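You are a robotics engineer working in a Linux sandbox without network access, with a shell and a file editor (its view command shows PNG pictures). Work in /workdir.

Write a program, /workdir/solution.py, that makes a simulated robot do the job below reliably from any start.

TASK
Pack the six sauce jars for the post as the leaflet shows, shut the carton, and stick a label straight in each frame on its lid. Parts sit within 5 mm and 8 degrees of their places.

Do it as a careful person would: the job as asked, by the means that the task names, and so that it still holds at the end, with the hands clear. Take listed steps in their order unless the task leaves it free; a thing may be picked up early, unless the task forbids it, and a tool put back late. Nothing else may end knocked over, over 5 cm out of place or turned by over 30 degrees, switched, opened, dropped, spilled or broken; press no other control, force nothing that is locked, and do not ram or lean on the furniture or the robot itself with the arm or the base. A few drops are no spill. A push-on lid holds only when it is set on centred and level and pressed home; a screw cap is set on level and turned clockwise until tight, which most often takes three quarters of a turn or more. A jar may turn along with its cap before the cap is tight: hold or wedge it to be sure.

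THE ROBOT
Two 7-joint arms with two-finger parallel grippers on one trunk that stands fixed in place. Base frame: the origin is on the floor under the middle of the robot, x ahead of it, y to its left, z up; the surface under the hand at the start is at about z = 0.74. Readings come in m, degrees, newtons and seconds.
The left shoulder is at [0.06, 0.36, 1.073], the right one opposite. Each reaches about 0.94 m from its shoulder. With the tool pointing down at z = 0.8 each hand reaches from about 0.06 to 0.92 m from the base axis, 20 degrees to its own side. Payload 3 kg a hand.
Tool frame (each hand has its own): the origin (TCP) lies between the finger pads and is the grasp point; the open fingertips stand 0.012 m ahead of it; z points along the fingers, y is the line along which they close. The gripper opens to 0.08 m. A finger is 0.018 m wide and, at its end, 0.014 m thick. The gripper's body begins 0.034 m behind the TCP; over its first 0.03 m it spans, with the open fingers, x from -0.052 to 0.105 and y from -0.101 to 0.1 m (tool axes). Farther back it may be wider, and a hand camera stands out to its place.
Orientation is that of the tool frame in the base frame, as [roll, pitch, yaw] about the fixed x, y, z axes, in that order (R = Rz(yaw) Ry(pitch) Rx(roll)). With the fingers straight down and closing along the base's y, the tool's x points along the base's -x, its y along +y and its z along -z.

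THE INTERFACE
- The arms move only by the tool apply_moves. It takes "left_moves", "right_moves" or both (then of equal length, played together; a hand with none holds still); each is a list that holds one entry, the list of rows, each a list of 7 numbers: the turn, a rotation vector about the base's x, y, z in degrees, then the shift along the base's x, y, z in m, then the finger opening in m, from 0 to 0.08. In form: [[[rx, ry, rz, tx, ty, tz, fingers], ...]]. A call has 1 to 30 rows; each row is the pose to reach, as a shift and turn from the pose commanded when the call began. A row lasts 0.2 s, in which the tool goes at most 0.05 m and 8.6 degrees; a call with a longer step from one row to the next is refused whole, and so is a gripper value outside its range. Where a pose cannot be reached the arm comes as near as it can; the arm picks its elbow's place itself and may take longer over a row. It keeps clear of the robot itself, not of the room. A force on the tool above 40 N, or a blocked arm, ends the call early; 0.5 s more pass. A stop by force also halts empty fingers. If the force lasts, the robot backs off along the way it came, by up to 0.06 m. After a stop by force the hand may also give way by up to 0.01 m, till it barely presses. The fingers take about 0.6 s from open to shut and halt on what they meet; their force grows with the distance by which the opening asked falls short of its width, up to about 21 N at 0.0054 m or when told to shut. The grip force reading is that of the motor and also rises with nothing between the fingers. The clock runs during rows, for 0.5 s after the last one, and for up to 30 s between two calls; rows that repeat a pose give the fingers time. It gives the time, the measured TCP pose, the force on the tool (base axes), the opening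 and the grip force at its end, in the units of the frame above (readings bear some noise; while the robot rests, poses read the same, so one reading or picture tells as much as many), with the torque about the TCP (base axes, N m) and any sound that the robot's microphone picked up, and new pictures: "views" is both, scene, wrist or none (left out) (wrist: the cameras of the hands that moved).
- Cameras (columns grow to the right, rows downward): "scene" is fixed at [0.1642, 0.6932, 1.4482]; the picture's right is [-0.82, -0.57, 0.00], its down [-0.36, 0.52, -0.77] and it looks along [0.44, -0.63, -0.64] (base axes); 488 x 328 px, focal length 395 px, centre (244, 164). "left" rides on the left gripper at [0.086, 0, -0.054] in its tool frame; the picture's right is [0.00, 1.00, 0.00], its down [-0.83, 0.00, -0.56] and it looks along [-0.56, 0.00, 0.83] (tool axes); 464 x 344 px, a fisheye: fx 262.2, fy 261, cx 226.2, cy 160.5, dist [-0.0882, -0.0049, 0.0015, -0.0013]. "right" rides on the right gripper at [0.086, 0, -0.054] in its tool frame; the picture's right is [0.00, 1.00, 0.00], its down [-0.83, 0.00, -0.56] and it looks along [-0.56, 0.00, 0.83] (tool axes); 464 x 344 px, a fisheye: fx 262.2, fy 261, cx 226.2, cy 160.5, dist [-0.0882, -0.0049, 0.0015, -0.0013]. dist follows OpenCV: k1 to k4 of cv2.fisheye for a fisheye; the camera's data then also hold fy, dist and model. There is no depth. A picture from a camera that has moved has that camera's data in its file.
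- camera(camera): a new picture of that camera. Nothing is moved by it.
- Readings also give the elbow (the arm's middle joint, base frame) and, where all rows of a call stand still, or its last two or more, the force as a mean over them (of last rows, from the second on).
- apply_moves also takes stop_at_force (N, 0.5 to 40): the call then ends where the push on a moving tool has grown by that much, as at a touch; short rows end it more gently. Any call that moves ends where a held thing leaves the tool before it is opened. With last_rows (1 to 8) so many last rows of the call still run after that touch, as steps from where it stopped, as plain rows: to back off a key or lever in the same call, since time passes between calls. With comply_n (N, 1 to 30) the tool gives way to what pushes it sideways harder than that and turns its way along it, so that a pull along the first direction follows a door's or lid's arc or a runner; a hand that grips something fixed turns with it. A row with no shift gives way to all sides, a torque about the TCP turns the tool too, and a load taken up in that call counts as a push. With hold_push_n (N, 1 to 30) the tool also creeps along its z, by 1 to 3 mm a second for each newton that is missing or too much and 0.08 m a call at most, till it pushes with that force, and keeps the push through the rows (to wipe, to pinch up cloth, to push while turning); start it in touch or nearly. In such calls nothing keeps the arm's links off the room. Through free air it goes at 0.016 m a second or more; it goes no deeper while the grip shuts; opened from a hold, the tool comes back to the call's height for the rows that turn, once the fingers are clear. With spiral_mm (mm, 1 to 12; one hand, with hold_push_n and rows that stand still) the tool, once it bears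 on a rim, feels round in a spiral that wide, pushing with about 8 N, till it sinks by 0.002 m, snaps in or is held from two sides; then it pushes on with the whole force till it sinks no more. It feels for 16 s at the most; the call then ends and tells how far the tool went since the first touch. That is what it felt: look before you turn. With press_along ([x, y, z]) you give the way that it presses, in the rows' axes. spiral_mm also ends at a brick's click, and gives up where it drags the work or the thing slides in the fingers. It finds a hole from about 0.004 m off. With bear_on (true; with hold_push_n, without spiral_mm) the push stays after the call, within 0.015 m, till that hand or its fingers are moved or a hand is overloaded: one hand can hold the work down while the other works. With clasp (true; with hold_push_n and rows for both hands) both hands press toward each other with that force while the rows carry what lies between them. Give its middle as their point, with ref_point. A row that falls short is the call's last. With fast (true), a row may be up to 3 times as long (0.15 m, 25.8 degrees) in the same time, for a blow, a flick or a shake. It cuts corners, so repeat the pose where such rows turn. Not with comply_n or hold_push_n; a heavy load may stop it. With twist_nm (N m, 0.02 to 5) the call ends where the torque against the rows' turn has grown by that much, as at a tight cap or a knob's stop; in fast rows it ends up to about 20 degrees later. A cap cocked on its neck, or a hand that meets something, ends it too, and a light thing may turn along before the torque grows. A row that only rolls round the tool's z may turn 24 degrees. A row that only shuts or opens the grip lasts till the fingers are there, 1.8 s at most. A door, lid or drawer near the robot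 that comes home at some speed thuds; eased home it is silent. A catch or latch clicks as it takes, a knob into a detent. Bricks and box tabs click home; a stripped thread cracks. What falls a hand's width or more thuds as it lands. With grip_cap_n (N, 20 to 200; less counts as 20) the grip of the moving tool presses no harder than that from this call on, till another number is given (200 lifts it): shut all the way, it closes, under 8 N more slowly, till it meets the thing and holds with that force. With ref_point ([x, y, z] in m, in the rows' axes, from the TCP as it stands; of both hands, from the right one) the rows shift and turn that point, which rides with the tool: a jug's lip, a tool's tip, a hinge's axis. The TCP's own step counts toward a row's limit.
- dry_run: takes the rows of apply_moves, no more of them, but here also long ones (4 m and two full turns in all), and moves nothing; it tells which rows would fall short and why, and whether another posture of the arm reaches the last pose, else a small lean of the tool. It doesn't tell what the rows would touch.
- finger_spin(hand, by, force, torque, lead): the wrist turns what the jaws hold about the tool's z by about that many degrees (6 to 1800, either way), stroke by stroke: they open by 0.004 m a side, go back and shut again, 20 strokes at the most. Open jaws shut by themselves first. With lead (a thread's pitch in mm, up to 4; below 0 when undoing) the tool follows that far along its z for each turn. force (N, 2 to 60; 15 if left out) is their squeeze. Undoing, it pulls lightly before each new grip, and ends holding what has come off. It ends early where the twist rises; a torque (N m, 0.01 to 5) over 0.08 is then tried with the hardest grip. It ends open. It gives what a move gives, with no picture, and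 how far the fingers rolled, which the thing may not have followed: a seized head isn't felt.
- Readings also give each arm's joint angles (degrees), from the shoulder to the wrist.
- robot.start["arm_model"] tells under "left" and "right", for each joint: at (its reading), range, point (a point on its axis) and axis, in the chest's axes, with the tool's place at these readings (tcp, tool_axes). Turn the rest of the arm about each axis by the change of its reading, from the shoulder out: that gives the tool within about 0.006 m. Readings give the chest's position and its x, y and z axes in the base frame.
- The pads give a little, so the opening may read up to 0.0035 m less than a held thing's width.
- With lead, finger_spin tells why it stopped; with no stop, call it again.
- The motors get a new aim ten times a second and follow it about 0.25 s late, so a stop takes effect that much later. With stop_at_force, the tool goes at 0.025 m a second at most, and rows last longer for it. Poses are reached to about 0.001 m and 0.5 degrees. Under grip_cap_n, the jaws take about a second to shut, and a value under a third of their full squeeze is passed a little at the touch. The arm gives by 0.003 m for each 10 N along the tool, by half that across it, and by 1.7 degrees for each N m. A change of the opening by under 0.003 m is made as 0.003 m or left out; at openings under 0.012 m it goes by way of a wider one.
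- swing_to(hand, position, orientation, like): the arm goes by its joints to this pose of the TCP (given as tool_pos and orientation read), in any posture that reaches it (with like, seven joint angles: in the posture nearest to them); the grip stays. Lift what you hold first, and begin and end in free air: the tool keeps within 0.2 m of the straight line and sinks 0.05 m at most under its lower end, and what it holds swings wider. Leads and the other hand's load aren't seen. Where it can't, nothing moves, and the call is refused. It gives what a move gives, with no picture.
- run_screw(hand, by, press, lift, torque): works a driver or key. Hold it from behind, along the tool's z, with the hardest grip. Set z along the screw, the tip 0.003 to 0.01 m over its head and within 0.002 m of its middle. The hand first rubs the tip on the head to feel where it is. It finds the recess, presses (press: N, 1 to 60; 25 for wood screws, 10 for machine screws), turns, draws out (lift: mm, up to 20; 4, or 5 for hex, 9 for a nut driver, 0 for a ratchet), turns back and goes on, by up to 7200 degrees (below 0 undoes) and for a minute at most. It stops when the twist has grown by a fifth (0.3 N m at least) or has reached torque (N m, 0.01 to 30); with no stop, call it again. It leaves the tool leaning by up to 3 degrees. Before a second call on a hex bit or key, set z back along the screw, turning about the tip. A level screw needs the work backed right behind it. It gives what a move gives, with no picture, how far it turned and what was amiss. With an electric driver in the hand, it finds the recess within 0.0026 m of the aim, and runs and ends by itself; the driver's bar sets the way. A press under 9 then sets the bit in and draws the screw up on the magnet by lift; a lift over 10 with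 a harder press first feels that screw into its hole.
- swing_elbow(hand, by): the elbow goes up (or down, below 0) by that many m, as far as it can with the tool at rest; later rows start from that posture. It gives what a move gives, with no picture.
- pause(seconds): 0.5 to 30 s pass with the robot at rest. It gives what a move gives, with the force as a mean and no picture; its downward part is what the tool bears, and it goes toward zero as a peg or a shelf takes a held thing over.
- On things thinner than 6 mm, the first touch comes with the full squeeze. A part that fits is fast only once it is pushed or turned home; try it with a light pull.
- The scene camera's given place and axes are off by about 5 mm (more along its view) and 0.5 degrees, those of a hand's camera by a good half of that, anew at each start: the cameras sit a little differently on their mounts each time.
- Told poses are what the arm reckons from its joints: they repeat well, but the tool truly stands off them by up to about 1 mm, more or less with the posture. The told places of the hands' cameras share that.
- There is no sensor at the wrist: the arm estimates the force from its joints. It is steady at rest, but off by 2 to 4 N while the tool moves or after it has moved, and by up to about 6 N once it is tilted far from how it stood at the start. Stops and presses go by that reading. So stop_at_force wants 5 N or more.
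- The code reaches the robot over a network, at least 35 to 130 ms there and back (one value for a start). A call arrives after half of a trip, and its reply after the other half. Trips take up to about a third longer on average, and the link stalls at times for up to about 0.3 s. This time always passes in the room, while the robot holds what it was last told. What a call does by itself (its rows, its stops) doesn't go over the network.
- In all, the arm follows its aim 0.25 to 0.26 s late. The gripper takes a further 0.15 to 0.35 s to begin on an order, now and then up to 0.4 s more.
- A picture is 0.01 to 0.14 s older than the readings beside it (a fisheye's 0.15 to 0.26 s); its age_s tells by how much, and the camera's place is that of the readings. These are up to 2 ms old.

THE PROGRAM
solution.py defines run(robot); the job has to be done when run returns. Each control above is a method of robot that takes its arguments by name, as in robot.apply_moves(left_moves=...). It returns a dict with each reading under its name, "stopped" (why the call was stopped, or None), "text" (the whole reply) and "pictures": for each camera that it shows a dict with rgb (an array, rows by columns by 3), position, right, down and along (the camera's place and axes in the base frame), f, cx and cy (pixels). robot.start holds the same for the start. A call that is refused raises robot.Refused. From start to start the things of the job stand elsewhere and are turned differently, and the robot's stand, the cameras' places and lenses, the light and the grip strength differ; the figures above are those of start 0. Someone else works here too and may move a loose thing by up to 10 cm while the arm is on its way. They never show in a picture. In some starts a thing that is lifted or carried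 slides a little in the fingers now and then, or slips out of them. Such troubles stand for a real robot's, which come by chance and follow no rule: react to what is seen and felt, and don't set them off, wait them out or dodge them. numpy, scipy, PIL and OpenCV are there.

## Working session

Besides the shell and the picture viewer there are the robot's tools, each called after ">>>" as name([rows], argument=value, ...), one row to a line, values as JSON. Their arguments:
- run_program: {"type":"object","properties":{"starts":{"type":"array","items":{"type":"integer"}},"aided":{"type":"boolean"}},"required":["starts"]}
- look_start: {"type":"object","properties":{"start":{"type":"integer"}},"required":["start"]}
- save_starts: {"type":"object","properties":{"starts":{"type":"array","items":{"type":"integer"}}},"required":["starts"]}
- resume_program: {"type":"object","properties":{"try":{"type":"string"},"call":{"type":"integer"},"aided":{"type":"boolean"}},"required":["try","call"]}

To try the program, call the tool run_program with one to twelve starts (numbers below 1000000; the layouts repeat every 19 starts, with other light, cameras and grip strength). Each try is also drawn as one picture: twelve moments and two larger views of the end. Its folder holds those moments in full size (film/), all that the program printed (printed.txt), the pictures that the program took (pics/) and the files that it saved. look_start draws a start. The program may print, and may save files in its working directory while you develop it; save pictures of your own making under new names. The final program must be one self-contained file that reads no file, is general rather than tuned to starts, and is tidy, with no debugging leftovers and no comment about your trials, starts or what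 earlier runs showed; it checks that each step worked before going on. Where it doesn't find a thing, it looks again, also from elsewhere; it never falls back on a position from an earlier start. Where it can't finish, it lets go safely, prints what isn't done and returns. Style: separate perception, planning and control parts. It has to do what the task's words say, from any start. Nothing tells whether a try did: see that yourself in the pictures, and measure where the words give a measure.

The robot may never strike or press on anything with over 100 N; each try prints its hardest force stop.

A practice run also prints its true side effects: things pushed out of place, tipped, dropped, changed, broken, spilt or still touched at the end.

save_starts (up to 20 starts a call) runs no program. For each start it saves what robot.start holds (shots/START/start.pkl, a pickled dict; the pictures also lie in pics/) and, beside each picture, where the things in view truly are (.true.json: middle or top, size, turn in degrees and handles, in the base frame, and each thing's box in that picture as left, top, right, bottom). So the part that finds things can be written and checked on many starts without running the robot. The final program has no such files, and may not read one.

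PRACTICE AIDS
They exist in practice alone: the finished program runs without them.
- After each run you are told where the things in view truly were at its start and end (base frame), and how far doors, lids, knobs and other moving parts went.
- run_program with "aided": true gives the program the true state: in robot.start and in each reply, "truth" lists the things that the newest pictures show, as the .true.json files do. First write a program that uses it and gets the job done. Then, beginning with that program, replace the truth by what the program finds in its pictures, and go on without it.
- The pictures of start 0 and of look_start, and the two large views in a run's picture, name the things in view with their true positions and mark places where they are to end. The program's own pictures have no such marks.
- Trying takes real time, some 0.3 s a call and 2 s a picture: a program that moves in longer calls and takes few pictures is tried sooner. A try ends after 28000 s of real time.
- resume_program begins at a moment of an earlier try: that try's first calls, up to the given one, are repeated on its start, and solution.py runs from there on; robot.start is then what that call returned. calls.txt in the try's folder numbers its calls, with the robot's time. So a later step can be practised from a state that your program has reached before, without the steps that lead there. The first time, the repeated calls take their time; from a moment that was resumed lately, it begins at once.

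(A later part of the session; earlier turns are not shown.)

```bash
cd /workdir; ls; ls dev tmp | head -120; wc -l dev/p*.py
```

```text
dev
pics
runs
shots
solution.py
start0
tmp
dev:
base.py
build.sh
crop.py
d0.py
e1.py
e2.py
e3.py
e4.py
e5.py
e6.py
e7.py
e8.py
ed.py
env.py
ev.sh
held.py
lab.sh
lb.sh
mkresume.py
mont.py
p0_geom.py
p1_view.py
p2_things.py
p2b_bench.py
p3_plan.py
p4_control.py
p5_job.py
see.py
see2.py
show.py
sv.py
t1.py
t10.py
t11.py
t12.py
t13.py
t14.py
t15.py
t16.py
t17.py
t18.py
t19.py
t2.py
t20.py
t21.py
t22.py
t23.py
t3.py
t4.py
t5.py
t6.py
t7.py
t8.py
t9.py
tail.py
tools.py
tr.sh
x_control.py
xf.py
xl.py
xl2.py
xlabel.py
xp.py
xr.py
xs.py
xstate.py
xstate13.py
xw.py
xw2.py

tmp:
a.png
b.png
c.png
cand0.pkl
cand10.pkl
d.png
dev016
dev_v1b
e.py
final_v1.py
mont0.png
mont1.png
mounts0.pkl
o0.txt
o1.txt
o2.txt
p3_021.py
p4_021.py
p5_021.py
q.py
r7.py
s0_left.png
s0_right.png
s0_scene.png
sol.py
stock0.pkl
stock1.pkl
stock10.pkl
stock11.pkl
stock12.pkl
stock13.pkl
stock14.pkl
stock15.pkl
stock16.pkl
stock17.pkl
stock18.pkl
stock2.pkl
stock3.pkl
stock4.pkl
stock5.pkl
stock6.pkl
stock7.pkl
stock8.pkl
stock9.pkl
t10_before.txt
t9a.txt
t9b.txt
unused.py
   80 dev/p0_geom.py
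  467 dev/p1_view.py
  182 dev/p2_things.py
  183 dev/p2b_bench.py
  451 dev/p3_plan.py
  124 dev/p4_control.py
  509 dev/p5_job.py
 1996 total
```

```bash
cd /workdir; cat dev/p0_geom.py dev/p1_view.py
```

```text
import contextlib
import copy
import itertools
from dataclasses import dataclass

import cv2
import numpy as np
from scipy import ndimage
from scipy.spatial.transform import Rotation

# ---------------------------------------------------------------------------
# Geometry: poses are 4 x 4 matrices, lengths are in m, angles in degrees
# ---------------------------------------------------------------------------

MM = 0.001
X, Y, Z = np.eye(3)
DOWN = np.diag([-1.0, 1.0, -1.0, 1.0])      # fingers down, hand camera looking ahead


def shift(x=0.0, y=0.0, z=0.0):
    pose = np.eye(4)
    pose[:3, 3] = x, y, z
    return pose


def turn(axis, degrees):
    pose = np.eye(4)
    pose[:3, :3] = Rotation.from_rotvec(np.asarray(axis) * degrees, degrees=True).as_matrix()
    return pose


def upright(x, y, z, yaw=0.0):
    return shift(x, y, z) @ turn(Z, yaw)


def raised(pose, height):
    return shift(z=height) @ pose


def inverse(pose):
    out = np.eye(4)
    out[:3, :3] = pose[:3, :3].T
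    out[:3, 3] = -pose[:3, :3].T @ pose[:3, 3]
    return out


def apply(pose, points):
    return np.asarray(points) @ pose[:3, :3].T + pose[:3, 3]


def nudged(pose, twist):
    """The pose after a small shift and turn (radians), both in its own axes."""
    step = shift(*twist[:3])
    step[:3, :3] = Rotation.from_rotvec(twist[3:]).as_matrix()
    return pose @ step


def twist_of(pose):
    return np.r_[pose[:3, 3], Rotation.from_matrix(pose[:3, :3]).as_rotvec()]


def yaw_of(pose):
    return np.degrees(np.arctan2(pose[1, 0] - pose[0, 1], pose[0, 0] + pose[1, 1]))


def lean_of(pose):
    return np.degrees(np.arccos(np.clip(pose[2, 2], -1, 1)))


def wrap(degrees, period=360.0):
    return (degrees + period / 2) % period - period / 2


def unit(vectors):
    return vectors / np.maximum(np.linalg.norm(vectors, axis=-1, keepdims=True), 1e-12)


def flat_distance(a, b):
    return float(np.linalg.norm(a[:2, 3] - b[:2, 3]))

# ---------------------------------------------------------------------------
# Perception 1: pictures, and fitting models of known things to their edges
# ---------------------------------------------------------------------------

def hand_blocks(opening, margin=0.0):
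    """The gripper as boxes (middle, half size) in the tool frame."""
    blocks = [((0, 0, -70 * MM), (31 * MM, 104 * MM, 36 * MM))]
    for side in (-1, 1):
        y = opening / 2
        blocks.append(((0, side * (y + 7 * MM), 1 * MM), (9 * MM, 7.5 * MM, 11 * MM)))
        blocks.append(((0, side * (y + 12 * MM), -15 * MM), (10.5 * MM, 10 * MM, 7 * MM)))
        blocks.append(((0, side * (y + 16 * MM), -28 * MM), (10.5 * MM, 11 * MM, 7 * MM)))
    return [(np.array(middle), np.array(half) + margin) for middle, half in blocks]


def crosses_box(eye, points, middle, half):
    """Which of the sight lines from the eye to the points pass through a box."""
    way = points - eye
    way = np.where(np.abs(way) < 1e-9, 1e-9, way)
    low, high = (middle - half - eye) / way, (middle + half - eye) / way
    enter, leave = np.minimum(low, high).max(axis=-1), np.maximum(low, high).min(axis=-1)
    return (enter < leave) & (enter < 1) & (leave > 0)


def crosses_drum(eye, points, radius, bottom, top):
    """Which of the sight lines pass through a cylinder round the z axis."""
    way = points - eye
    a = np.maximum((way[..., :2] ** 2).sum(axis=-1), 1e-12)
    b = way[..., :2] @ eye[:2]
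    root = np.sqrt(np.maximum(b * b - a * (eye[:2] @ eye[:2] - radius ** 2), 0))
    rise = np.where(np.abs(way[..., 2]) < 1e-9, 1e-9, way[..., 2])
    low, high = (bottom - eye[2]) / rise, (top - eye[2]) / rise
    enter = np.maximum((-b - root) / a, np.minimum(low, high))
    leave = np.minimum((-b + root) / a, np.maximum(low, high))
    return (enter < leave) & (enter < 1) & (leave > 0)


class Correction:
    """How far a hand camera truly sits from its told place, and how far it may."""

    def __init__(self, freedom):
        self.pose, self.freedom = np.eye(4), freedom


class View:
    """One picture of a hand camera, balanced so that the bench is grey."""

    LENS_RADIUS = 252
    TINTS = {"light": (0.30, 0.45, 0.25), "brown": (1, 0, -1), "gold": (0.3, 0.9, -1.2),
             "red": (1, -1, 0), "pink": (1.3, -1.4, 0.1), "mauve": (0.9, -1.95, 1.05),
             "yellow": (0.3, 1.0, -0.6), "dark": (-0.30, -0.45, -0.25)}
    HUES = {"brown": ((0.30, -0.35), (0.10, 0.14)), "gold": ((0.21, -0.85), (0.14, 0.35)),
            "red": ((1.10, -0.15), (0.60, 0.30)), "pink": ((0.27, 0.05), (0.14, 0.09)),
            "white": ((0.02, -0.02), (0.15, 0.15))}     # middle and width of log(r/g), log(b/g)

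    def __init__(self, picture, tool, opening, mount):
        axes = np.column_stack([picture["right"], picture["down"], picture["along"]])
        self.told = shift(*picture["position"])
        self.told[:3, :3] = Rotation.from_matrix(axes).as_matrix()
        self.tool, self.opening = tool, opening
        self.mount, self.stance = mount, Correction(ARM_SPREAD)     # for all its pictures, and for this one
        self.in_the_way = []                                        # the other hand, if it is in the picture
        self.focal = np.array([picture["f"], picture.get("fy", picture["f"])])
        self.centre = np.array([picture["cx"], picture["cy"]]) - 0.5
        self.bend = np.r_[1.0, picture.get("dist", np.zeros(4))]
        raw = picture["rgb"].astype(np.float32)
        self.size = raw.shape[1::-1]
        self.grid = np.stack(np.meshgrid(*map(np.arange, self.size)), axis=-1).astype(float)
        self.open = self._open_pixels()
        self.rgb = raw / self._bench_colour(raw)
        self.layers = {}

    @property
    def pose(self):
        return self.told @ self.mount.pose @ self.stance.pose

    @property
    def eye(self):
        return self.pose[:3, 3]

    def _open_pixels(self):
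        """Pixels inside the lens circle that do not show the hand itself."""
        coarse = self.grid[::2, ::2]
        to_tool = inverse(self.tool)
        eye, far = apply(to_tool, self.eye), apply(to_tool, self.eye + self.rays(coarse))
        free = np.linalg.norm(coarse - self.centre, axis=-1) < self.LENS_RADIUS
        for middle, half in hand_blocks(self.opening, 2.5 * MM):
            free &= ~crosses_box(eye, far, middle, half)
        free[[0, -1], :] = free[:, [0, -1]] = False
        return cv2.resize(free.astype(np.uint8), self.size, interpolation=cv2.INTER_NEAREST) > 0

    def _bench_colour(self, raw):
        """The bench is the bluest of the large, fairly bright areas."""
        pixels = cv2.blur(raw, (5, 5))[self.open][::7] + 1
        pixels = pixels[pixels.sum(axis=1) > 0.7 * np.median(pixels.sum(axis=1))]
        warmth = pixels[:, 0] / pixels[:, 2]
        low, high = np.percentile(warmth, [4, 22])
        return np.median(pixels[(warmth >= low) & (warmth <= high)], axis=0).astype(np.float32)

    def layer(self, tint):
        if tint not in self.layers:
            self.layers[tint] = self.rgb @ np.float32(self.TINTS[tint])
        return self.layers[tint]

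    def likeness(self, hue):
        """How well each pixel matches a hue (0 to 1); white also has to be lighter than the bench."""
        if ("hue", hue) not in self.layers:
            logs = np.log(cv2.GaussianBlur(self.rgb, (0, 0), 0.8) + 0.03)
            middle, width = np.float32(self.HUES[hue])
            match = 1 / (1 + (((logs[..., ::2] - logs[..., 1:2] - middle) / width) ** 2).sum(axis=-1) ** 2)
            if hue == "white":
                match = np.clip(logs[..., 1] / 0.5, -0.5, match)
            self.layers["hue", hue] = match
        return self.layers["hue", hue]

    def project(self, points):
        local = apply(inverse(self.pose), points)
        across = np.maximum(np.hypot(local[..., 0], local[..., 1]), 1e-9)
        angle = np.minimum(np.arctan2(across, local[..., 2]), 1.5)
        radius = angle * np.polyval(self.bend[::-1], angle ** 2)
        return self.centre + self.focal * local[..., :2] * (radius / across)[..., None]

    def rays(self, pixels):
        flat = (np.asarray(pixels, float) - self.centre) / self.focal
        radius = np.maximum(np.linalg.norm(flat, axis=-1), 1e-9)
        angles = np.linspace(0, 1.5, 300)
        angle = np.interp(radius, angles * np.polyval(self.bend[::-1], angles ** 2), angles)
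        local = np.concatenate([flat * (np.sin(angle) / radius)[..., None], np.cos(angle)[..., None]], axis=-1)
        return local @ self.pose[:3, :3].T

    def shows(self, pixels):
        column = np.clip(np.rint(pixels[..., 0]).astype(int), 0, self.size[0] - 1)
        row = np.clip(np.rint(pixels[..., 1]).astype(int), 0, self.size[1] - 1)
        return self.open[row, column]

    @staticmethod
    def sample(layer, pixels):
        return ndimage.map_coordinates(layer, [pixels[..., 1], pixels[..., 0]], order=1, mode="nearest")


def span(low, high, step):
    return np.linspace(low, high, 1 + int(np.ceil(abs(high - low) / step)))


def round_about(radius, count=24):
    angles = np.linspace(0, 2 * np.pi, count, endpoint=False)
    return radius * np.column_stack([np.cos(angles), np.sin(angles)])


def area(x_range, y_range, step=6.0):
    return np.array(list(itertools.product(span(*x_range, step), span(*y_range, step))))


def border(half_x, half_y, step=6.0):
    points = area((-half_x, half_x), (-half_y, half_y), step)
    return points[(np.abs(points) > np.array([half_x, half_y]) - 0.01).any(axis=1)]


class Shape:
    """A model of a thing; its methods take mm, with the origin under the thing's middle.

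    Marks lie along its edges. Each has a place, the edge's direction, a direction towards
    the side on which its tint is stronger, and the radius of the rod whose outline it is.
    Patches say where a hue is expected (or not, with a weight below zero).
    Boxes and drums block the sight; the points on their tops keep the hands away.
    """

    def __init__(self, name, period, soft_width=None, held_tint=None):
        self.name, self.period = name, period       # it looks the same when turned by period
        self.soft_width = soft_width                # its free width between the fingers, if it gives
        self.held_tint = held_tint                  # if its edges look different in the hand's shadow
        self.guesses = [np.eye(4)]                  # poses that a match of its patches may stand for
        self.fallen = None                          # its look when it lies on its side
        self.points, self.tangents, self.inward, self.tops = np.zeros((4, 0, 3))
        self.radii, self.tints = np.zeros(0), np.zeros(0, dtype="U12")
        self.boxes, self.drums, self.patches = [], [], []

    def marks(self, points, tangents, inward, tint, rod=0.0):
        count = len(points)
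        self.points = np.vstack([self.points, points * MM])
        self.tangents = np.vstack([self.tangents, np.broadcast_to(tangents, (count, 3))])
        self.inward = np.vstack([self.inward, np.broadcast_to(inward, (count, 3))])
        self.radii = np.r_[self.radii, np.full(count, rod * MM)]
        self.tints = np.r_[self.tints, [tint] * count]

    def line(self, start, end, inward, tint, count, rod=0.0):
        start, end = np.array(start, float), np.array(end, float)
        shares = (np.arange(count)[:, None] + 1.0) / (count + 1)
        self.marks(start + shares * (end - start), unit(end - start), inward, tint, rod)

    def rectangle(self, half_x, half_y, z, tint, counts, sense=1, x=0.0, y=0.0):
        for side in (-1, 1):
            self.line((x - half_x, y + side * half_y, z), (x + half_x, y + side * half_y, z),
                      -sense * side * Y, tint, counts[0])
            self.line((x + side * half_x, y - half_y, z), (x + side * half_x, y + half_y, z),
                      -sense * side * X, tint, counts[1])

    def circle(self, radius, z, tint, count, sense=1, y=0.0, rod=0.0, inward=None):
        outward = np.column_stack([round_about(1.0, count), np.zeros(count)])
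        self.marks(outward * radius + (0, y, z), np.cross(Z, outward),
                   -sense * outward if inward is None else inward, tint, rod)

    def include(self, other, offset):
        """Take over the marks of another shape."""
        for index in range(len(other.points)):
            self.marks(other.points[[index]] / MM + offset, other.tangents[index], other.inward[index],
                       other.tints[index], other.radii[index] / MM)

    def patch(self, hue, weight, z, *points):
        self.patches.append((hue, weight, z * MM, np.vstack(points) * MM))

    def top(self, points, z):
        self.tops = np.vstack([self.tops, np.column_stack([points, np.broadcast_to(z, len(points))]) * MM])

    def box(self, x_range, y_range, z_range):
        low, high = np.array([x_range, y_range, z_range], float).T * MM
        self.boxes.append(((low + high) / 2, np.abs(high - low) / 2))
        self.top(area(x_range, y_range), z_range[1])

    def drum(self, radius, bottom, top):
        self.drums.append((radius * MM, bottom * MM, top * MM))

    def squeezed(self, opening):
        """Its look in a grip along y."""
        factor = min(opening / (self.soft_width * MM), 1.0) if self.soft_width else 1.0
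        look, scale = copy.copy(self), np.array([1, factor, 1])
        look.points, look.tangents = self.points * scale, unit(self.tangents * scale)
        look.boxes = [(middle * scale, half * scale) for middle, half in self.boxes]
        look.drums = [(radius * factor, bottom, top) for radius, bottom, top in self.drums]
        look.tints = np.full(len(self.tints), self.held_tint) if self.held_tint else self.tints
        return look

    def blocks(self, eye, points, margin):
        hidden = np.zeros(points.shape[:-1], bool)
        for middle, half in self.boxes:
            hidden |= crosses_box(eye, points, middle, np.maximum(half + margin, 1e-5))
        for radius, bottom, top in self.drums:
            hidden |= crosses_drum(eye, points, radius + margin, bottom - margin, top + margin)
        return hidden


class Thing:
    """A shape at a pose, with how well the pictures bore that pose out (0 to 1)."""

    def __init__(self, shape, pose):
        self.shape, self.pose = shape, pose
        self.support, self.marks_seen = 0.0, 0
        self.level = pose[2, 3]     # the height at which it was first found
        self.held_look = None       # while it is between the fingers

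    @property
    def place(self):
        return self.pose[:3, 3]

    @property
    def lies(self):
        return self.shape.fallen is not None and lean_of(self.pose) > 60

    @property
    def look(self):
        return self.held_look or (self.shape.fallen if self.lies else self.shape)

    @property
    def merit(self):
        """For choosing between rival fits."""
        return self.marks_seen * (self.support - 0.3)

    def hides(self, eye, points, margin):
        to_local = inverse(self.pose)
        return self.look.blocks(apply(to_local, eye), apply(to_local, points), margin)

    def outline(self, view, others=()):
        """The marks in sight: their places, pixels, picture normals and tints."""
        shape, axes = self.look, self.pose[:3, :3]
        points, tangents = apply(self.pose, shape.points), shape.tangents @ axes.T
        sight = unit(points - view.eye)
        across = np.cross(tangents, points - view.eye)
        miss = np.maximum(np.linalg.norm(across, axis=1), 1e-9)         # by which each edge passes the eye
        broad = (miss > 0.3 * np.linalg.norm(points - view.eye, axis=1)) & (miss > 1.2 * np.abs(shape.radii))
        across = unit(across)
        facing = (across * (shape.inward @ axes.T)).sum(axis=1)
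        across *= np.where(shape.radii != 0, np.sign(shape.radii), np.sign(facing))[:, None]
        points = points - across * (miss * np.tan(np.arcsin(np.minimum(np.abs(shape.radii) / miss, 0.9))))[:, None]
        pixels = view.project(points)
        along = unit(view.project(points + tangents * MM) - pixels)
        normals = np.column_stack([-along[:, 1], along[:, 0]])
        normals *= np.sign(((view.project(points + across * MM) - pixels) * normals).sum(axis=1))[:, None]
        seen = broad & view.shows(pixels) & ((np.abs(facing) > 0.1) | (shape.radii != 0))
        seen &= ~self.hides(view.eye, points, -0.3 * MM)
        beside = points - 0.4 * MM * across       # these tints do not show against the thing's own faces
        seen &= ~np.isin(shape.tints, ("brown", "gold", "pink")) | ~self.hides(view.eye, 2 * beside - view.eye, 0)
        for other in {*others, *view.in_the_way}:
            if other is not self and np.linalg.norm(other.place - self.place) < 0.3:
                seen &= ~other.hides(view.eye, points - 2 * MM * sight, 1.0 * MM)
        return points[seen], pixels[seen], normals[seen], shape.tints[seen]


def edge_profiles(view, pixels, normals, tints, reach):
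    """How strongly each mark's edge shows at offsets along its normal."""
    offsets = np.arange(-reach - 1.0, reach + 1.01, 0.5)
    along = np.column_stack([normals[:, 1], -normals[:, 0]])
    spots = (pixels[:, None, None] + offsets[:, None, None] * normals[:, None, None]
             + np.array([-1.0, 0.0, 1.0])[:, None] * along[:, None, None])
    light = view.sample(view.layer("light"), spots).mean(axis=2)
    strength = np.zeros((len(pixels), len(offsets) - 2))
    for tint in np.unique(tints):
        rows = tints == tint
        for name in tint.split("|"):
            if name == "line":
                profile = light[rows]
                padded = np.pad(profile, ((0, 0), (3, 3)), mode="edge")
                value = (np.minimum(padded[:, :-6], padded[:, 6:]) - profile)[:, 1:-1] * 2
            else:
                profile = view.sample(view.layer(name), spots[rows]).mean(axis=2)
                value = profile[:, 2:] - profile[:, :-2]
            strength[rows] = np.maximum(strength[rows], value)
    return offsets[1:-1], strength / (light.mean(axis=1, keepdims=True) + 0.3)


def find_edges(view, pixels, normals, tints, reach):
    """For each mark: the offset in pixels to its edge, and a weight from 0 to 1."""
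    offsets, strength = edge_profiles(view, pixels, normals, tints, reach)
    left, middle, right = strength[:, :-2], strength[:, 1:-1], strength[:, 2:]
    peaks = np.where((middle >= left) & (middle > right), middle, 0)
    best = np.argmax(np.sqrt(peaks) * np.exp(-0.5 * (offsets[1:-1] / reach) ** 2), axis=1)
    rows = np.arange(len(pixels))
    a, b, c = left[rows, best], middle[rows, best], right[rows, best]
    offset = offsets[1:-1][best] + 0.5 * np.clip((c - a) / np.maximum(2 * (2 * b - a - c), 1e-6), -0.5, 0.5)
    return offset, np.clip((peaks[rows, best] - 0.015) / 0.045, 0, 1)


def edge_equations(thing, view, others, reach):
    """Offsets of the edges, weights, and their rates with the thing's and the camera's twist."""
    points, pixels, normals, tints = thing.outline(view, others)
    if len(points) == 0:
        return np.zeros(0), np.zeros(0), np.zeros((0, 6)), np.zeros((0, 6))
    offset, weight = find_edges(view, pixels, normals, tints, reach)
    rate = np.column_stack([((view.project(points + axis * 1e-4) - pixels) * normals).sum(axis=1) / 1e-4
                            for axis in (X, Y, Z)])

    def by_twist(pose):
        return np.hstack([rate @ pose[:3, :3], np.cross(points - pose[:3, 3], rate) @ pose[:3, :3]])

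    return offset, weight, by_twist(thing.pose), -by_twist(view.pose)


def spread(x, y, z, roll, pitch, yaw):
    """How far a pose may stray, in mm and degrees about its own axes."""
    return np.maximum(np.r_[np.array([x, y, z]) * MM, np.radians([roll, pitch, yaw])], 1e-6)


def in_own_axes(freedom, pose):
    """A spread in the axes of a thing at a pose, from that in the axes round it."""
    return (freedom.reshape(2, 3) @ np.abs(pose[:3, :3])).ravel()


ON_BENCH = spread(30, 30, 0, 0, 0, 20)
MOUNT_SPREAD = spread(3, 3, 3, 0.3, 0.3, 0.3)
ARM_SPREAD = spread(0.3, 0.3, 0.3, 0.04, 0.04, 0.04)
OTHER_ARM_SPREAD = spread(1.5, 1.5, 1.5, 0.2, 0.2, 0.2)
EDGE_NOISE = 1.0        # pixels; generous, since neighbouring marks err alike


def fit(things, views, freedom=ON_BENCH, others=(), reaches=(6, 4, 3, 2, 1.5, 1.5), mounts=()):
    """Move the things (and the given camera mounts) until their edges match the pictures."""
    corrections = [*mounts, *(view.stance for view in views)]
    bodies = [*things, *corrections]
    homes = [thing.pose for thing in things] + [np.eye(4)] * len(corrections)
    spreads = np.array(np.broadcast_to(freedom, (len(things), 6)))
    spreads[[thing.shape.period == 0 for thing in things], 5] = 1e-6
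    spreads = np.concatenate([spreads.ravel(), *(correction.freedom for correction in corrections)])
    for reach in reaches:
        strayed = np.concatenate([twist_of(inverse(home) @ body.pose) for home, body in zip(homes, bodies)])
        matrix, pull = np.diag(spreads ** -2.0), -strayed / spreads ** 2
        agreed, seen = np.zeros((2, len(things)))
        for view, (index, thing) in itertools.product(views, enumerate(things)):
            offset, weight, by_thing, by_camera = edge_equations(thing, view, [*things, *others], reach)
            agreed[index] += ((weight > 0.2) & (np.abs(offset) < 1.0)).sum()
            seen[index] += len(offset)
            rows = np.zeros((len(offset), len(bodies), 6))
            rows[:, index] = by_thing
            rows[:, [body in (view.mount, view.stance) for body in bodies]] = by_camera[:, None]
            rows = rows.reshape(len(offset), len(spreads))
            weight = weight / (1 + (offset / (0.45 * reach)) ** 2) / EDGE_NOISE ** 2
            matrix += rows.T @ (rows * weight[:, None])
            pull += rows.T @ (offset * weight)
        for body, step in zip(bodies, np.linalg.solve(matrix, pull).reshape(-1, 6)):
            body.pose = nudged(body.pose, step)
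    for thing, good, count in zip(things, agreed, seen):
        thing.support, thing.marks_seen = good / max(count, 1), int(count)


def evidence(thing, pose, views):
    """How many of a thing's marks would lie near edges if it had this pose."""
    trial, total = copy.copy(thing), 0.0
    trial.pose = pose
    for view in views:
        _, pixels, normals, tints = trial.outline(view)
        if len(pixels):
            offset, weight = find_edges(view, pixels, normals, tints, 4)
            total += (weight * np.exp(-(offset / 3) ** 2)).sum()
    return total


def fit_from(guesses, things, views, freedom, others):
    """Fit things, the first one from the best of several guesses at its pose. The first guess is favoured."""
    thing, homes = things[0], [body.pose for body in things[1:]]

    def attempt(guess, bonus=0):
        for body, pose in zip(things, [guess, *homes]):
            body.pose = pose
        fit(things, views, freedom, others)
        return thing.merit + bonus, [(body.pose, body.support, body.marks_seen) for body in things]

    results = [attempt(guesses[0], 5)]
    if thing.support < 0.88 and thing.marks_seen:
        least = 0.7 * evidence(thing, thing.pose, views)
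        ranked = sorted(((evidence(thing, guess, views), guess) for guess in guesses[1:]), key=lambda pair: -pair[0])
        results += [attempt(guess) for score, guess in ranked[:3] if score > least]
    for body, outcome in zip(things, max(results, key=lambda result: result[0])[1]):
        body.pose, body.support, body.marks_seen = outcome


class Survey:
    """Searches a part of the bench for things, by where their hues lie in all the given views."""

    CELL = 3 * MM
    UNSEEN = 0.2        # likeness given to cells that no view shows

    def __init__(self, views, low, high):
        self.views, self.low, self.maps = views, np.array(low, float), {}
        self.grid = np.stack(np.meshgrid(*(np.arange(a, b, self.CELL) for a, b in zip(low, high)),
                                         indexing="ij"), axis=-1)

    def level(self, hue, z):
        """The mean likeness to a hue at a height; near views count most."""
        if (hue, round(z, 4)) not in self.maps:
            points = np.dstack([self.grid, np.full(self.grid.shape[:2], z)])
            weights = np.full(self.grid.shape[:2], 0.1)
            total = weights * self.UNSEEN
            for view in self.views:
                pixels = view.project(points).astype(np.float32)
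                weight = view.shows(pixels) / ((points - view.eye) ** 2).sum(axis=-1)
                total += weight * cv2.remap(view.likeness(hue), pixels, None, cv2.INTER_LINEAR)
                weights += weight
            self.maps[hue, round(z, 4)] = np.float32(total / weights)
        return self.maps[hue, round(z, 4)]

    def scores(self, shape, z, yaw):
        total = 0.0
        for hue, weight, height, points in shape.patches:
            cells = np.rint(points @ turn(Z, yaw)[:2, :2].T / self.CELL).astype(int)
            half = np.abs(cells).max()
            kernel = np.zeros((2 * half + 1, 2 * half + 1), np.float32)
            np.add.at(kernel, tuple((cells + half).T), weight / len(cells))
            total = total + cv2.filter2D(self.level(hue, z + height), -1, kernel, borderType=cv2.BORDER_REPLICATE)
        return total

    def candidates(self, shape, z, count, yaws=None):
        """The likeliest poses, best first, each with its score."""
        yaws = np.arange(0.0, max(shape.period, 1.0), 5.0) if yaws is None else yaws
        stack = np.array([self.scores(shape, z, yaw) for yaw in yaws])
        best = stack.max(axis=0)
        peaks = np.argwhere(best == ndimage.maximum_filter(best, size=13))
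        peaks = sorted(map(tuple, peaks), key=lambda cell: -best[cell])[:count]
        return [(best[cell], upright(*self.grid[cell], z, yaws[np.argmax(stack[(slice(None), *cell)])]))
                for cell in peaks]
```

```bash
cd /workdir; cat dev/p2_things.py dev/p2b_bench.py
```

```text
# ---------------------------------------------------------------------------
# Perception 2: the things of this job (x runs along a thing, y away from its front)
# ---------------------------------------------------------------------------

BENCH = 0.74
BENCH_AREA = (0.14, -0.56), (1.06, 0.62)


def carton_shape():
    shape = Shape("carton", 180)
    shape.rectangle(96, 65, 46, "light|brown", (22, 16))
    shape.rectangle(93, 62, 46, "light|brown", (22, 16), sense=-1)
    shape.rectangle(100, 69, 24, "brown", (12, 8))
    shape.rectangle(100, 69, 0, "brown", (12, 8))
    for side in (-1, 1):
        shape.box((-96, 96), (side * 62, side * 65), (0, 46))
        shape.box((side * 93, side * 96), (-65, 65), (0, 46))
        shape.box((-100, 100), (side * 65, side * 69), (0, 24))
        shape.box((side * 96, side * 100), (-69, 69), (0, 24))
    shape.patch("brown", 0.5, 42, border(94, 63))
    shape.patch("brown", 0.5, 12, border(96, 65))
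    shape.patch("brown", -0.5, 46, border(107, 76))
    shape.patch("brown", -0.3, 0, border(109, 78))
    return shape


def pad_shape():
    shape = Shape("foam pad", 180, soft_width=33.3, held_tint="light|dark")
    shape.rectangle(86, 60, 10, "light", (20, 14))
    for y in (-31, 31):
        shape.circle(14, 10, "light", 14, sense=-1, y=y)
    shape.box((-86, 86), (-60, 60), (0, 10))
    shape.patch("white", 0.6, 10, border(79, 53))
    shape.patch("white", -0.6, 10, border(93, 67))
    shape.patch("white", 0.3, 10, round_about(21) + (0, 31), round_about(21) - (0, 31))
    shape.patch("white", -0.3, 8, round_about(6) + (0, 31), round_about(6) - (0, 31))
    return shape


def divider_shape(name, half):
    shape = Shape(name, 180, held_tint="light|dark|brown")
    for side in (-1, 1):
        shape.line((-half, side * 1.5, 34), (half, side * 1.5, 34), -side * Y, "light|brown", int(half / 3.5))
        shape.line((-half, side * 1.5, 0), (half, side * 1.5, 0), Z, "brown", int(half / 7))
        for face in (-1.5, 1.5):
            shape.line((side * half, face, 0), (side * half, face, 34), unit(-side * X - face / 1.5 * Y), "brown", 10)
        for z, inward in ((0, Z), (34, -Z)):
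            shape.line((side * half, -1.5, z), (side * half, 1.5, z), unit(inward - side * X), "brown", 3)
    shape.box((-half, half), (-1.5, 1.5), (0, 34))
    for z in (10, 26):
        shape.patch("brown", 0.5, z, area((4 - half, half - 4), (0, 0)))
    shape.patch("brown", -0.5, 42, area((-half, half), (0, 0)))
    shape.patch("brown", -0.5, 18, *(area((side * (half + 5), side * (half + 11)), (0, 0)) for side in (-1, 1)))
    return shape


def rack_shape():
    """The block in whose slots the dividers stand; it is known by them."""
    shape = Shape("rack", 360)
    for divider, offset in RACK_SLOTS:
        shape.include(divider, offset)
    shape.box((-35, 35), (-60, 60), (0, 17))
    shape.patch("brown", 0.3, 15, area((-28, 28), (-54, 54)))
    shape.patch("brown", 0.4, 26, area((-60, -40), (-42, 0), 42), area((40, 60), (-42, 0), 42))
    shape.patch("brown", 0.4, 26, area((-88, -44), (42, 42)), area((44, 88), (42, 42)))
    shape.patch("brown", -0.6, 26, area((-92, -70), (-42, 0), 21), area((70, 92), (-42, 0), 21),
                area((-104, -100), (36, 48)), area((100, 104), (36, 48)))
    shape.patch("brown", -0.5, 15, area((-80, 80), (72, 72)), area((-60, 60), (-72, -72)))
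    shape.guesses = [turn(Z, half) @ shift(x * MM) for half in (0, 180) for x in (-18, 0, 18)]
    return shape


def on_its_side(radius, height):
    """The look of a round thing that has fallen over. In its patches, its top points towards x."""
    shape = Shape("fallen", 360)
    shape.guesses = [turn(Z, yaw) @ shift(-height / 2 * MM, 0, radius * MM) @ turn(Y, 90) for yaw in range(0, 360, 45)]
    return shape


def sleeve_shape():
    shape = Shape("net sleeve", 0, soft_width=51)
    shape.circle(25, 46.3, "pink|mauve", 28, rod=1.8)
    shape.circle(25, 46.3, "pink|mauve", 28, rod=-1.8)
    shape.circle(26.8, 1.5, "pink|mauve", 20)
    shape.drum(24.5, 0, 43)
    shape.top(round_about(26.5, 30), 48)
    shape.patch("pink", 1.0, 46, round_about(25, 40))
    shape.patch("pink", -0.5, 46, round_about(34, 40))
    shape.patch("pink", -0.3, 46, round_about(15))
    shape.fallen = on_its_side(26.5, 48)
    shape.fallen.drum(26.3, 0.3, 47.7)
    for side in (-1, 1):
        shape.fallen.circle(26.3, 24 + side * 23.7, "pink", 32, inward=-side * Z)
        shape.fallen.line((0, 0, 0), (0, 0, 48), X, "pink", 14, rod=side * 26.3)
    for y in (0, 15, 24):
        z = 26.5 + np.sqrt(25 ** 2 - y ** 2)
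        shape.fallen.patch("pink", 0.4, z, area((-22, 22), (-y, y), 44))
        shape.fallen.patch("pink", -0.2, z, area((-32, 32), (-y, y), 64))
    return shape


def jar_shape():
    shape = Shape("sauce jar", 0)
    shape.circle(20.9, 69.5, "gold", 32)
    shape.circle(21.2, 58.6, "yellow", 24, inward=Z)
    shape.circle(22.3, 40.6, "red", 24, inward=Z)
    shape.circle(21.9, 1.5, "red", 24, inward=Z)
    bands = ((58, 70, 21.0, "gold", 2), (40, 58, 22.0, "red", 4),
             (16, 40, 22.3, "light|dark", 5), (2, 16, 22.0, "red", 2))
    for side, (low, high, radius, tint, count) in itertools.product((-1, 1), bands):
        shape.line((0, 0, low), (0, 0, high), X, tint, count, rod=side * radius)
    shape.drum(22.0, 1, 56)
    shape.drum(20.9, 56, 69)
    shape.top(np.vstack([round_about(22), round_about(12, 12)]), 70)
    shape.patch("gold", 1.0, 68, round_about(16), round_about(8, 12))
    shape.patch("gold", -0.7, 70, round_about(31))
    shape.fallen = on_its_side(22, 70)
    shape.fallen.drums = shape.drums
    shape.fallen.include(shape, 0)
    shape.fallen.patch("gold", 0.4, 42, area((27, 33), (-9, 9)))
    shape.fallen.patch("red", 0.6, 42, area((9, 20), (-9, 9)), area((-31, -24), (-9, 9)))
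    shape.fallen.patch("red", -0.4, 42, area((-15, 0), (-9, 9)))
    return shape


def lid_shape():
    shape = Shape("lid", 180)
    shape.rectangle(100, 69, 67, "light|brown", (22, 16))
    shape.rectangle(100, 69, 0, "brown", (14, 10))
    for side in (-1, 1):
        shape.rectangle(32, 48.75, 67, "line", (6, 9), x=side * 55)
        shape.line((0, -36, 96.5), (0, 36, 96.5), X, "red", 8, rod=side * 5)
    shape.box((-100, 100), (-69, 69), (0, 67))
    shape.box((-4, 4), (-47, 47), (92.5, 100.5))
    shape.patch("brown", 0.6, 66, border(93, 62))
    shape.patch("brown", -0.6, 67, border(108, 77))
    shape.patch("red", 0.6, 96, area((0, 0), (-36, 36)))
    return shape


def label_shape(name, hue):
    shape = Shape(name, 180, held_tint="light|dark|red")
    shape.rectangle(25, 40, 0, "light" if hue == "white" else "red", (20, 16))
    shape.box((-25, 25), (-40, 40), (-0.2, 0))
    shape.patch(hue, 1.0, 0, border(20, 35))
    shape.patch(hue, -0.8, 0, border(31, 46))
    return shape


def feeder_shape():
    """The dark block on which the labels wait; the origin is midway between them."""
    shape = Shape("label feeder", 360)
    for label, offset in FEEDER_SPOTS:
        shape.include(label, offset)
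    shape.box((-76, 76), (-13, 50), (0, 85))
    shape.patch("red", 0.7, 86, border(20, 35) + (40, 0))
    shape.patch("red", -0.5, 86, border(31, 46) + (40, 0))
    shape.patch("white", 0.4, 86, border(20, 35) - (40, 0))
    shape.patch("white", -0.6, 85, area((-9, 9), (-8, 40)), area((-66, 66), (45, 45)))
    return shape


def leaflet_shape():
    """A sheet leaning back from its lower edge, known by the two lowest drawings."""
    shape = Shape("leaflet", 360)
    back, rise = np.cos(np.radians(60)), np.sin(np.radians(60))
    for up, left, right in ((38, -140, -70), (60, -140, -125), (22, 56, 144), (78, 56, 144)):
        shape.patch("brown", 0.25, up * rise, area((left, right), (up * back,) * 2))
    shape.patch("red", 0.25, 50 * rise, area((118, 134), (50 * back,) * 2))
    shape.patch("brown", -0.6, 50 * rise, *(area(xs, (50 * back,) * 2) for xs in ((-195, -160), (-45, 40), (160, 195))))
    sheet = area((-212, 212), (0, 310), 8)
    shape.top(sheet * (1, back), sheet[:, 1] * rise + 4)
    return shape


LONG, SHORT = divider_shape("long divider", 92), divider_shape("short divider", 61)
FRAGILE, ADDRESS = label_shape("fragile label", "red"), label_shape("address label", "white")
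RACK_SLOTS = (LONG, (0, 42, 7)), (SHORT, (0, 0, 7)), (SHORT, (0, -42, 7))
FEEDER_SPOTS = (FRAGILE, (40, 0, 86)), (ADDRESS, (-40, 0, 86))
CARTON, PAD, SLEEVE, JAR, LID = carton_shape(), pad_shape(), sleeve_shape(), jar_shape(), lid_shape()
RACK, FEEDER, LEAFLET = rack_shape(), feeder_shape(), leaflet_shape()


# ---------------------------------------------------------------------------
# Perception 3: what stands where
# ---------------------------------------------------------------------------

class Setback(Exception):
    """A step went wrong in a way that another try may mend."""


class Unfinished(Exception):
    """The job cannot be finished."""


SURE = 0.55             # share of a thing's marks that must lie on edges for it to count as seen
SURE_IN_HAND = 0.4      # less will do for a thing that the fingers feel
FEW_MARKS = 12
WIDE_FIT = (12, 8, 5, 3, 2, 1.5, 1.5)
PINCHED, ASKEW = spread(3, 0.4, 3, 0.3, 3, 0.4), spread(30, 30, 8, 10, 10, 20)
PERCHES = BENCH + np.array([47, 66, 84]) * MM       # heights at which a falling thing may be caught by others
FOOTPRINTS = {LID: (110, 80), CARTON: (110, 80), SLEEVE: (25, 25), JAR: (25, 25), LONG: (92, 12), SHORT: (61, 12)}


def is_seen(thing):
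    return thing.support >= (SURE_IN_HAND if thing.held_look else SURE) and thing.marks_seen >= FEW_MARKS


def facing_away(pose):
    """Of a pose and its half turn, the one whose y axis points away from the robot or to its right."""
    return pose if abs(wrap(yaw_of(pose) + 110)) < 90 else pose @ turn(Z, 180)


def hand_as_thing(tool, opening):
    """A hand that blocks the other camera's sight."""
    shape = Shape("hand", 360)
    shape.boxes = hand_blocks(opening) + [(np.array([80, 0, -70]) * MM, np.array([30, 20, 32]) * MM)]
    return Thing(shape, tool)


class Bench:
    """The things in their last seen poses. A packed thing keeps its pose in the parcel's frame."""

    CENSUS = (LID, 1), (CARTON, 1), (PAD, 1), (RACK, 1), (FEEDER, 1), (LEAFLET, 1), (SLEEVE, 6), (JAR, 6)

    def __init__(self):
        self.things, self.packed = [], {}
        self.parcel = None      # the carton, and its lid once it is shut
        self.spots = []         # where parts stood, and may stand again

    def one(self, shape):
        return next(thing for thing in self.things if thing.shape is shape)

    def loose(self, shape):
        return [thing for thing in self.things if thing.shape is shape and thing not in self.packed]

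    def besides(self, *excluded):
        return [thing for thing in self.things if thing not in excluded]

    def layout(self):
        return np.array([thing.pose for thing in self.things])

    def differs_from(self, layout):
        """Whether any thing has been shifted or turned by more than a fit may err."""
        change = np.abs(self.layout() - layout)
        return change[:, :3, 3].max() > 3 * MM or change[:, :3, :3].max() > 0.04

    def mark_packed(self, thing):
        if thing.shape is LID:
            self.things, self.packed, self.parcel = self.besides(self.parcel, *self.packed), {}, thing
        else:
            self.packed[thing] = inverse(self.parcel.pose) @ thing.pose

    def _accept(self, thing, before):
        """Keep a newly fitted pose if the pictures bear it out; returns whether they do."""
        if not is_seen(thing):
            thing.pose = before
        elif thing in self.packed:
            self.mark_packed(thing)
        for part, offset in self.packed.items():
            part.pose = self.parcel.pose @ offset
        return is_seen(thing)

    def note_fall(self, thing, source):
        """Guess where a thing that slipped came to rest: back at its source, or on the bench below it."""
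        near = flat_distance(thing.pose, source) < 0.03
        thing.pose = source if near else upright(*thing.place[:2], BENCH, yaw_of(thing.pose))

    def taken(self, place, seeker=None):
        """Whether a place lies within a thing that is already known."""
        for thing in self.besides(seeker, *(self.packed if seeker is self.parcel else ())):
            local = apply(inverse(thing.pose), place)
            if (np.abs(local[:2]) < np.array(FOOTPRINTS.get(thing.shape, 0)) * MM).all():
                if local[2] < thing.shape.tops[:, 2].max() - 10 * MM:
                    return True
        return False

    def _best_matches(self, survey, shape, pattern, z, count, seeker=None, freedom=ON_BENCH):
        """Things of a shape where a pattern of hues fits best, ranked by hues and edges together."""
        found = [(score, pose) for score, pose in survey.candidates(pattern, z, count + 30)
                 if not self.taken(pose[:3, 3], seeker)][:count + 2]
        ranked = []
        for score, pose in found:
            guesses = [Thing(shape, pose @ guess) for guess in pattern.guesses]
            for thing in guesses:
                fit([thing], survey.views, in_own_axes(freedom, thing.pose), self.besides(seeker))
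            best = max(guesses, key=lambda thing: thing.merit)
            ranked.append((score + 0.5 * best.support, best))
        return [thing for _, thing in sorted(ranked, key=lambda pair: -pair[0])[:count]]

    def take_stock(self, views):
        """Find everything in pictures of the whole bench; returns the things that remain doubtful."""
        self.things = []
        survey = Survey(views, *BENCH_AREA)
        for shape, count in self.CENSUS:
            if shape is LEAFLET:
                self.things.append(Thing(shape, survey.candidates(shape, BENCH, 1, np.arange(-150.0, -29, 3))[0][1]))
            else:
                self.things += self._best_matches(survey, shape, shape, BENCH, count)
            if shape is PAD:
                fit(self.things, views, mounts=list({view.mount: None for view in views}))
                survey = Survey(views, *BENCH_AREA)
        doubtful = [thing for thing in self.things if thing.shape is not LEAFLET and not is_seen(thing)]
        self.parcel = self.one(CARTON)
        for thing in self.parcel, self.one(LID):
            thing.pose = facing_away(thing.pose)
        self.spots = [thing.pose for thing in self.things if thing.shape in (PAD, SLEEVE, JAR)]
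        for holder, slots in (RACK, RACK_SLOTS), (FEEDER, FEEDER_SPOTS):
            self.things += [Thing(shape, self.one(holder).pose @ shift(*np.array(offset) * MM))
                            for shape, offset in slots]
        return doubtful

    def confirm(self, thing, views):
        """Refine a thing's pose; if the pictures do not bear it out, leave it as it was."""
        before = thing.pose
        guesses = [shift(x * MM, y * MM) @ before for x, y in itertools.product((0, -4, 4, -8, 8), repeat=2)]
        fit_from(guesses, [thing], views, in_own_axes(ON_BENCH, before), self.things)
        return self._accept(thing, before)

    def search(self, thing, views, radius, perched=False):
        """Look for a thing, upright or fallen, within a radius of its last place; its front stays on the same side."""
        shape, before, middle = thing.shape, thing.pose, thing.place[:2]
        survey = Survey(views, np.maximum(middle - radius, BENCH_AREA[0]), np.minimum(middle + radius, BENCH_AREA[1]))
        levels, freedom = (PERCHES, ASKEW) if perched else ([thing.level], ON_BENCH)
        matches = [match for pattern in (shape, shape.fallen) if pattern for z in levels
                   for match in self._best_matches(survey, shape, pattern, z, 1, thing, freedom)
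                   if is_seen(match) and not self.taken(match.place, thing)]
        if not matches:
            return False
        match = max(matches, key=lambda match: match.merit)
        flipped = shape.period == 180 and match.pose[:3, 0] @ before[:3, 0] < 0
        thing.pose = match.pose @ turn(Z, 180 * flipped)
        thing.support, thing.marks_seen = match.support, match.marks_seen
        return self._accept(thing, before)

    def fit_pair(self, thing, base, views, guesses, freedom):
        """Fit a thing together with what it goes into; returns whether the thing is seen."""
        before = thing.pose, base.pose
        fit_from(guesses, [thing, base], views, [freedom, spread(3, 3, 0, 0, 0, 2)], self.things)
        self._accept(base, before[1])
        return self._accept(thing, before[0])

    def fit_held(self, thing, base, views, tool, pinch, slides=(0, 3, 6, 9)):
        """A held thing can only slide and swing between the finger pads, from the pose in which it was pinched."""
        x, _, z, _, swing, _ = twist_of(inverse(tool) @ thing.pose @ inverse(pinch))
        guesses = [tool @ shift(x + along * MM, 0, z + out * MM) @ turn(Y, np.degrees(swing) + more) @ pinch
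                   for out, along, more in itertools.product(slides, (0, -4, 4), (0, -3, 3, -7, 7, -12, 12))]
        return self.fit_pair(thing, base, views, guesses, in_own_axes(PINCHED, pinch))

    def fit_seated(self, thing, base, views):
        """A thing that was let go at its seat may stand higher there, or be caught by one end."""
        half, heights = thing.shape.tops[:, 0].max(), (0, 4, 9, 15, 22, 32)
        guesses = [thing.pose @ shift(z=(left + right) / 2 * MM) @ turn(Y, np.degrees((left - right) * MM / 2 / half))
                   for left, right in itertools.product(heights, heights)]
        return self.fit_pair(thing, base, views, guesses, spread(2, 2, 1.5, 1.5, 1.5, 1.5))

    def review(self, views, place):
        """Refine the loose things round a place; returns those that are gone from the pictures."""
        missing = []
        for thing in self.besides(*self.packed):
            if thing.shape in (CARTON, LID, PAD, SLEEVE, JAR) and 0 < np.linalg.norm(thing.place - place) < 0.2:
                if not self.confirm(thing, views) and thing.marks_seen > 40 and thing.support < 0.3:
                    missing.append(thing)
        return missing
```

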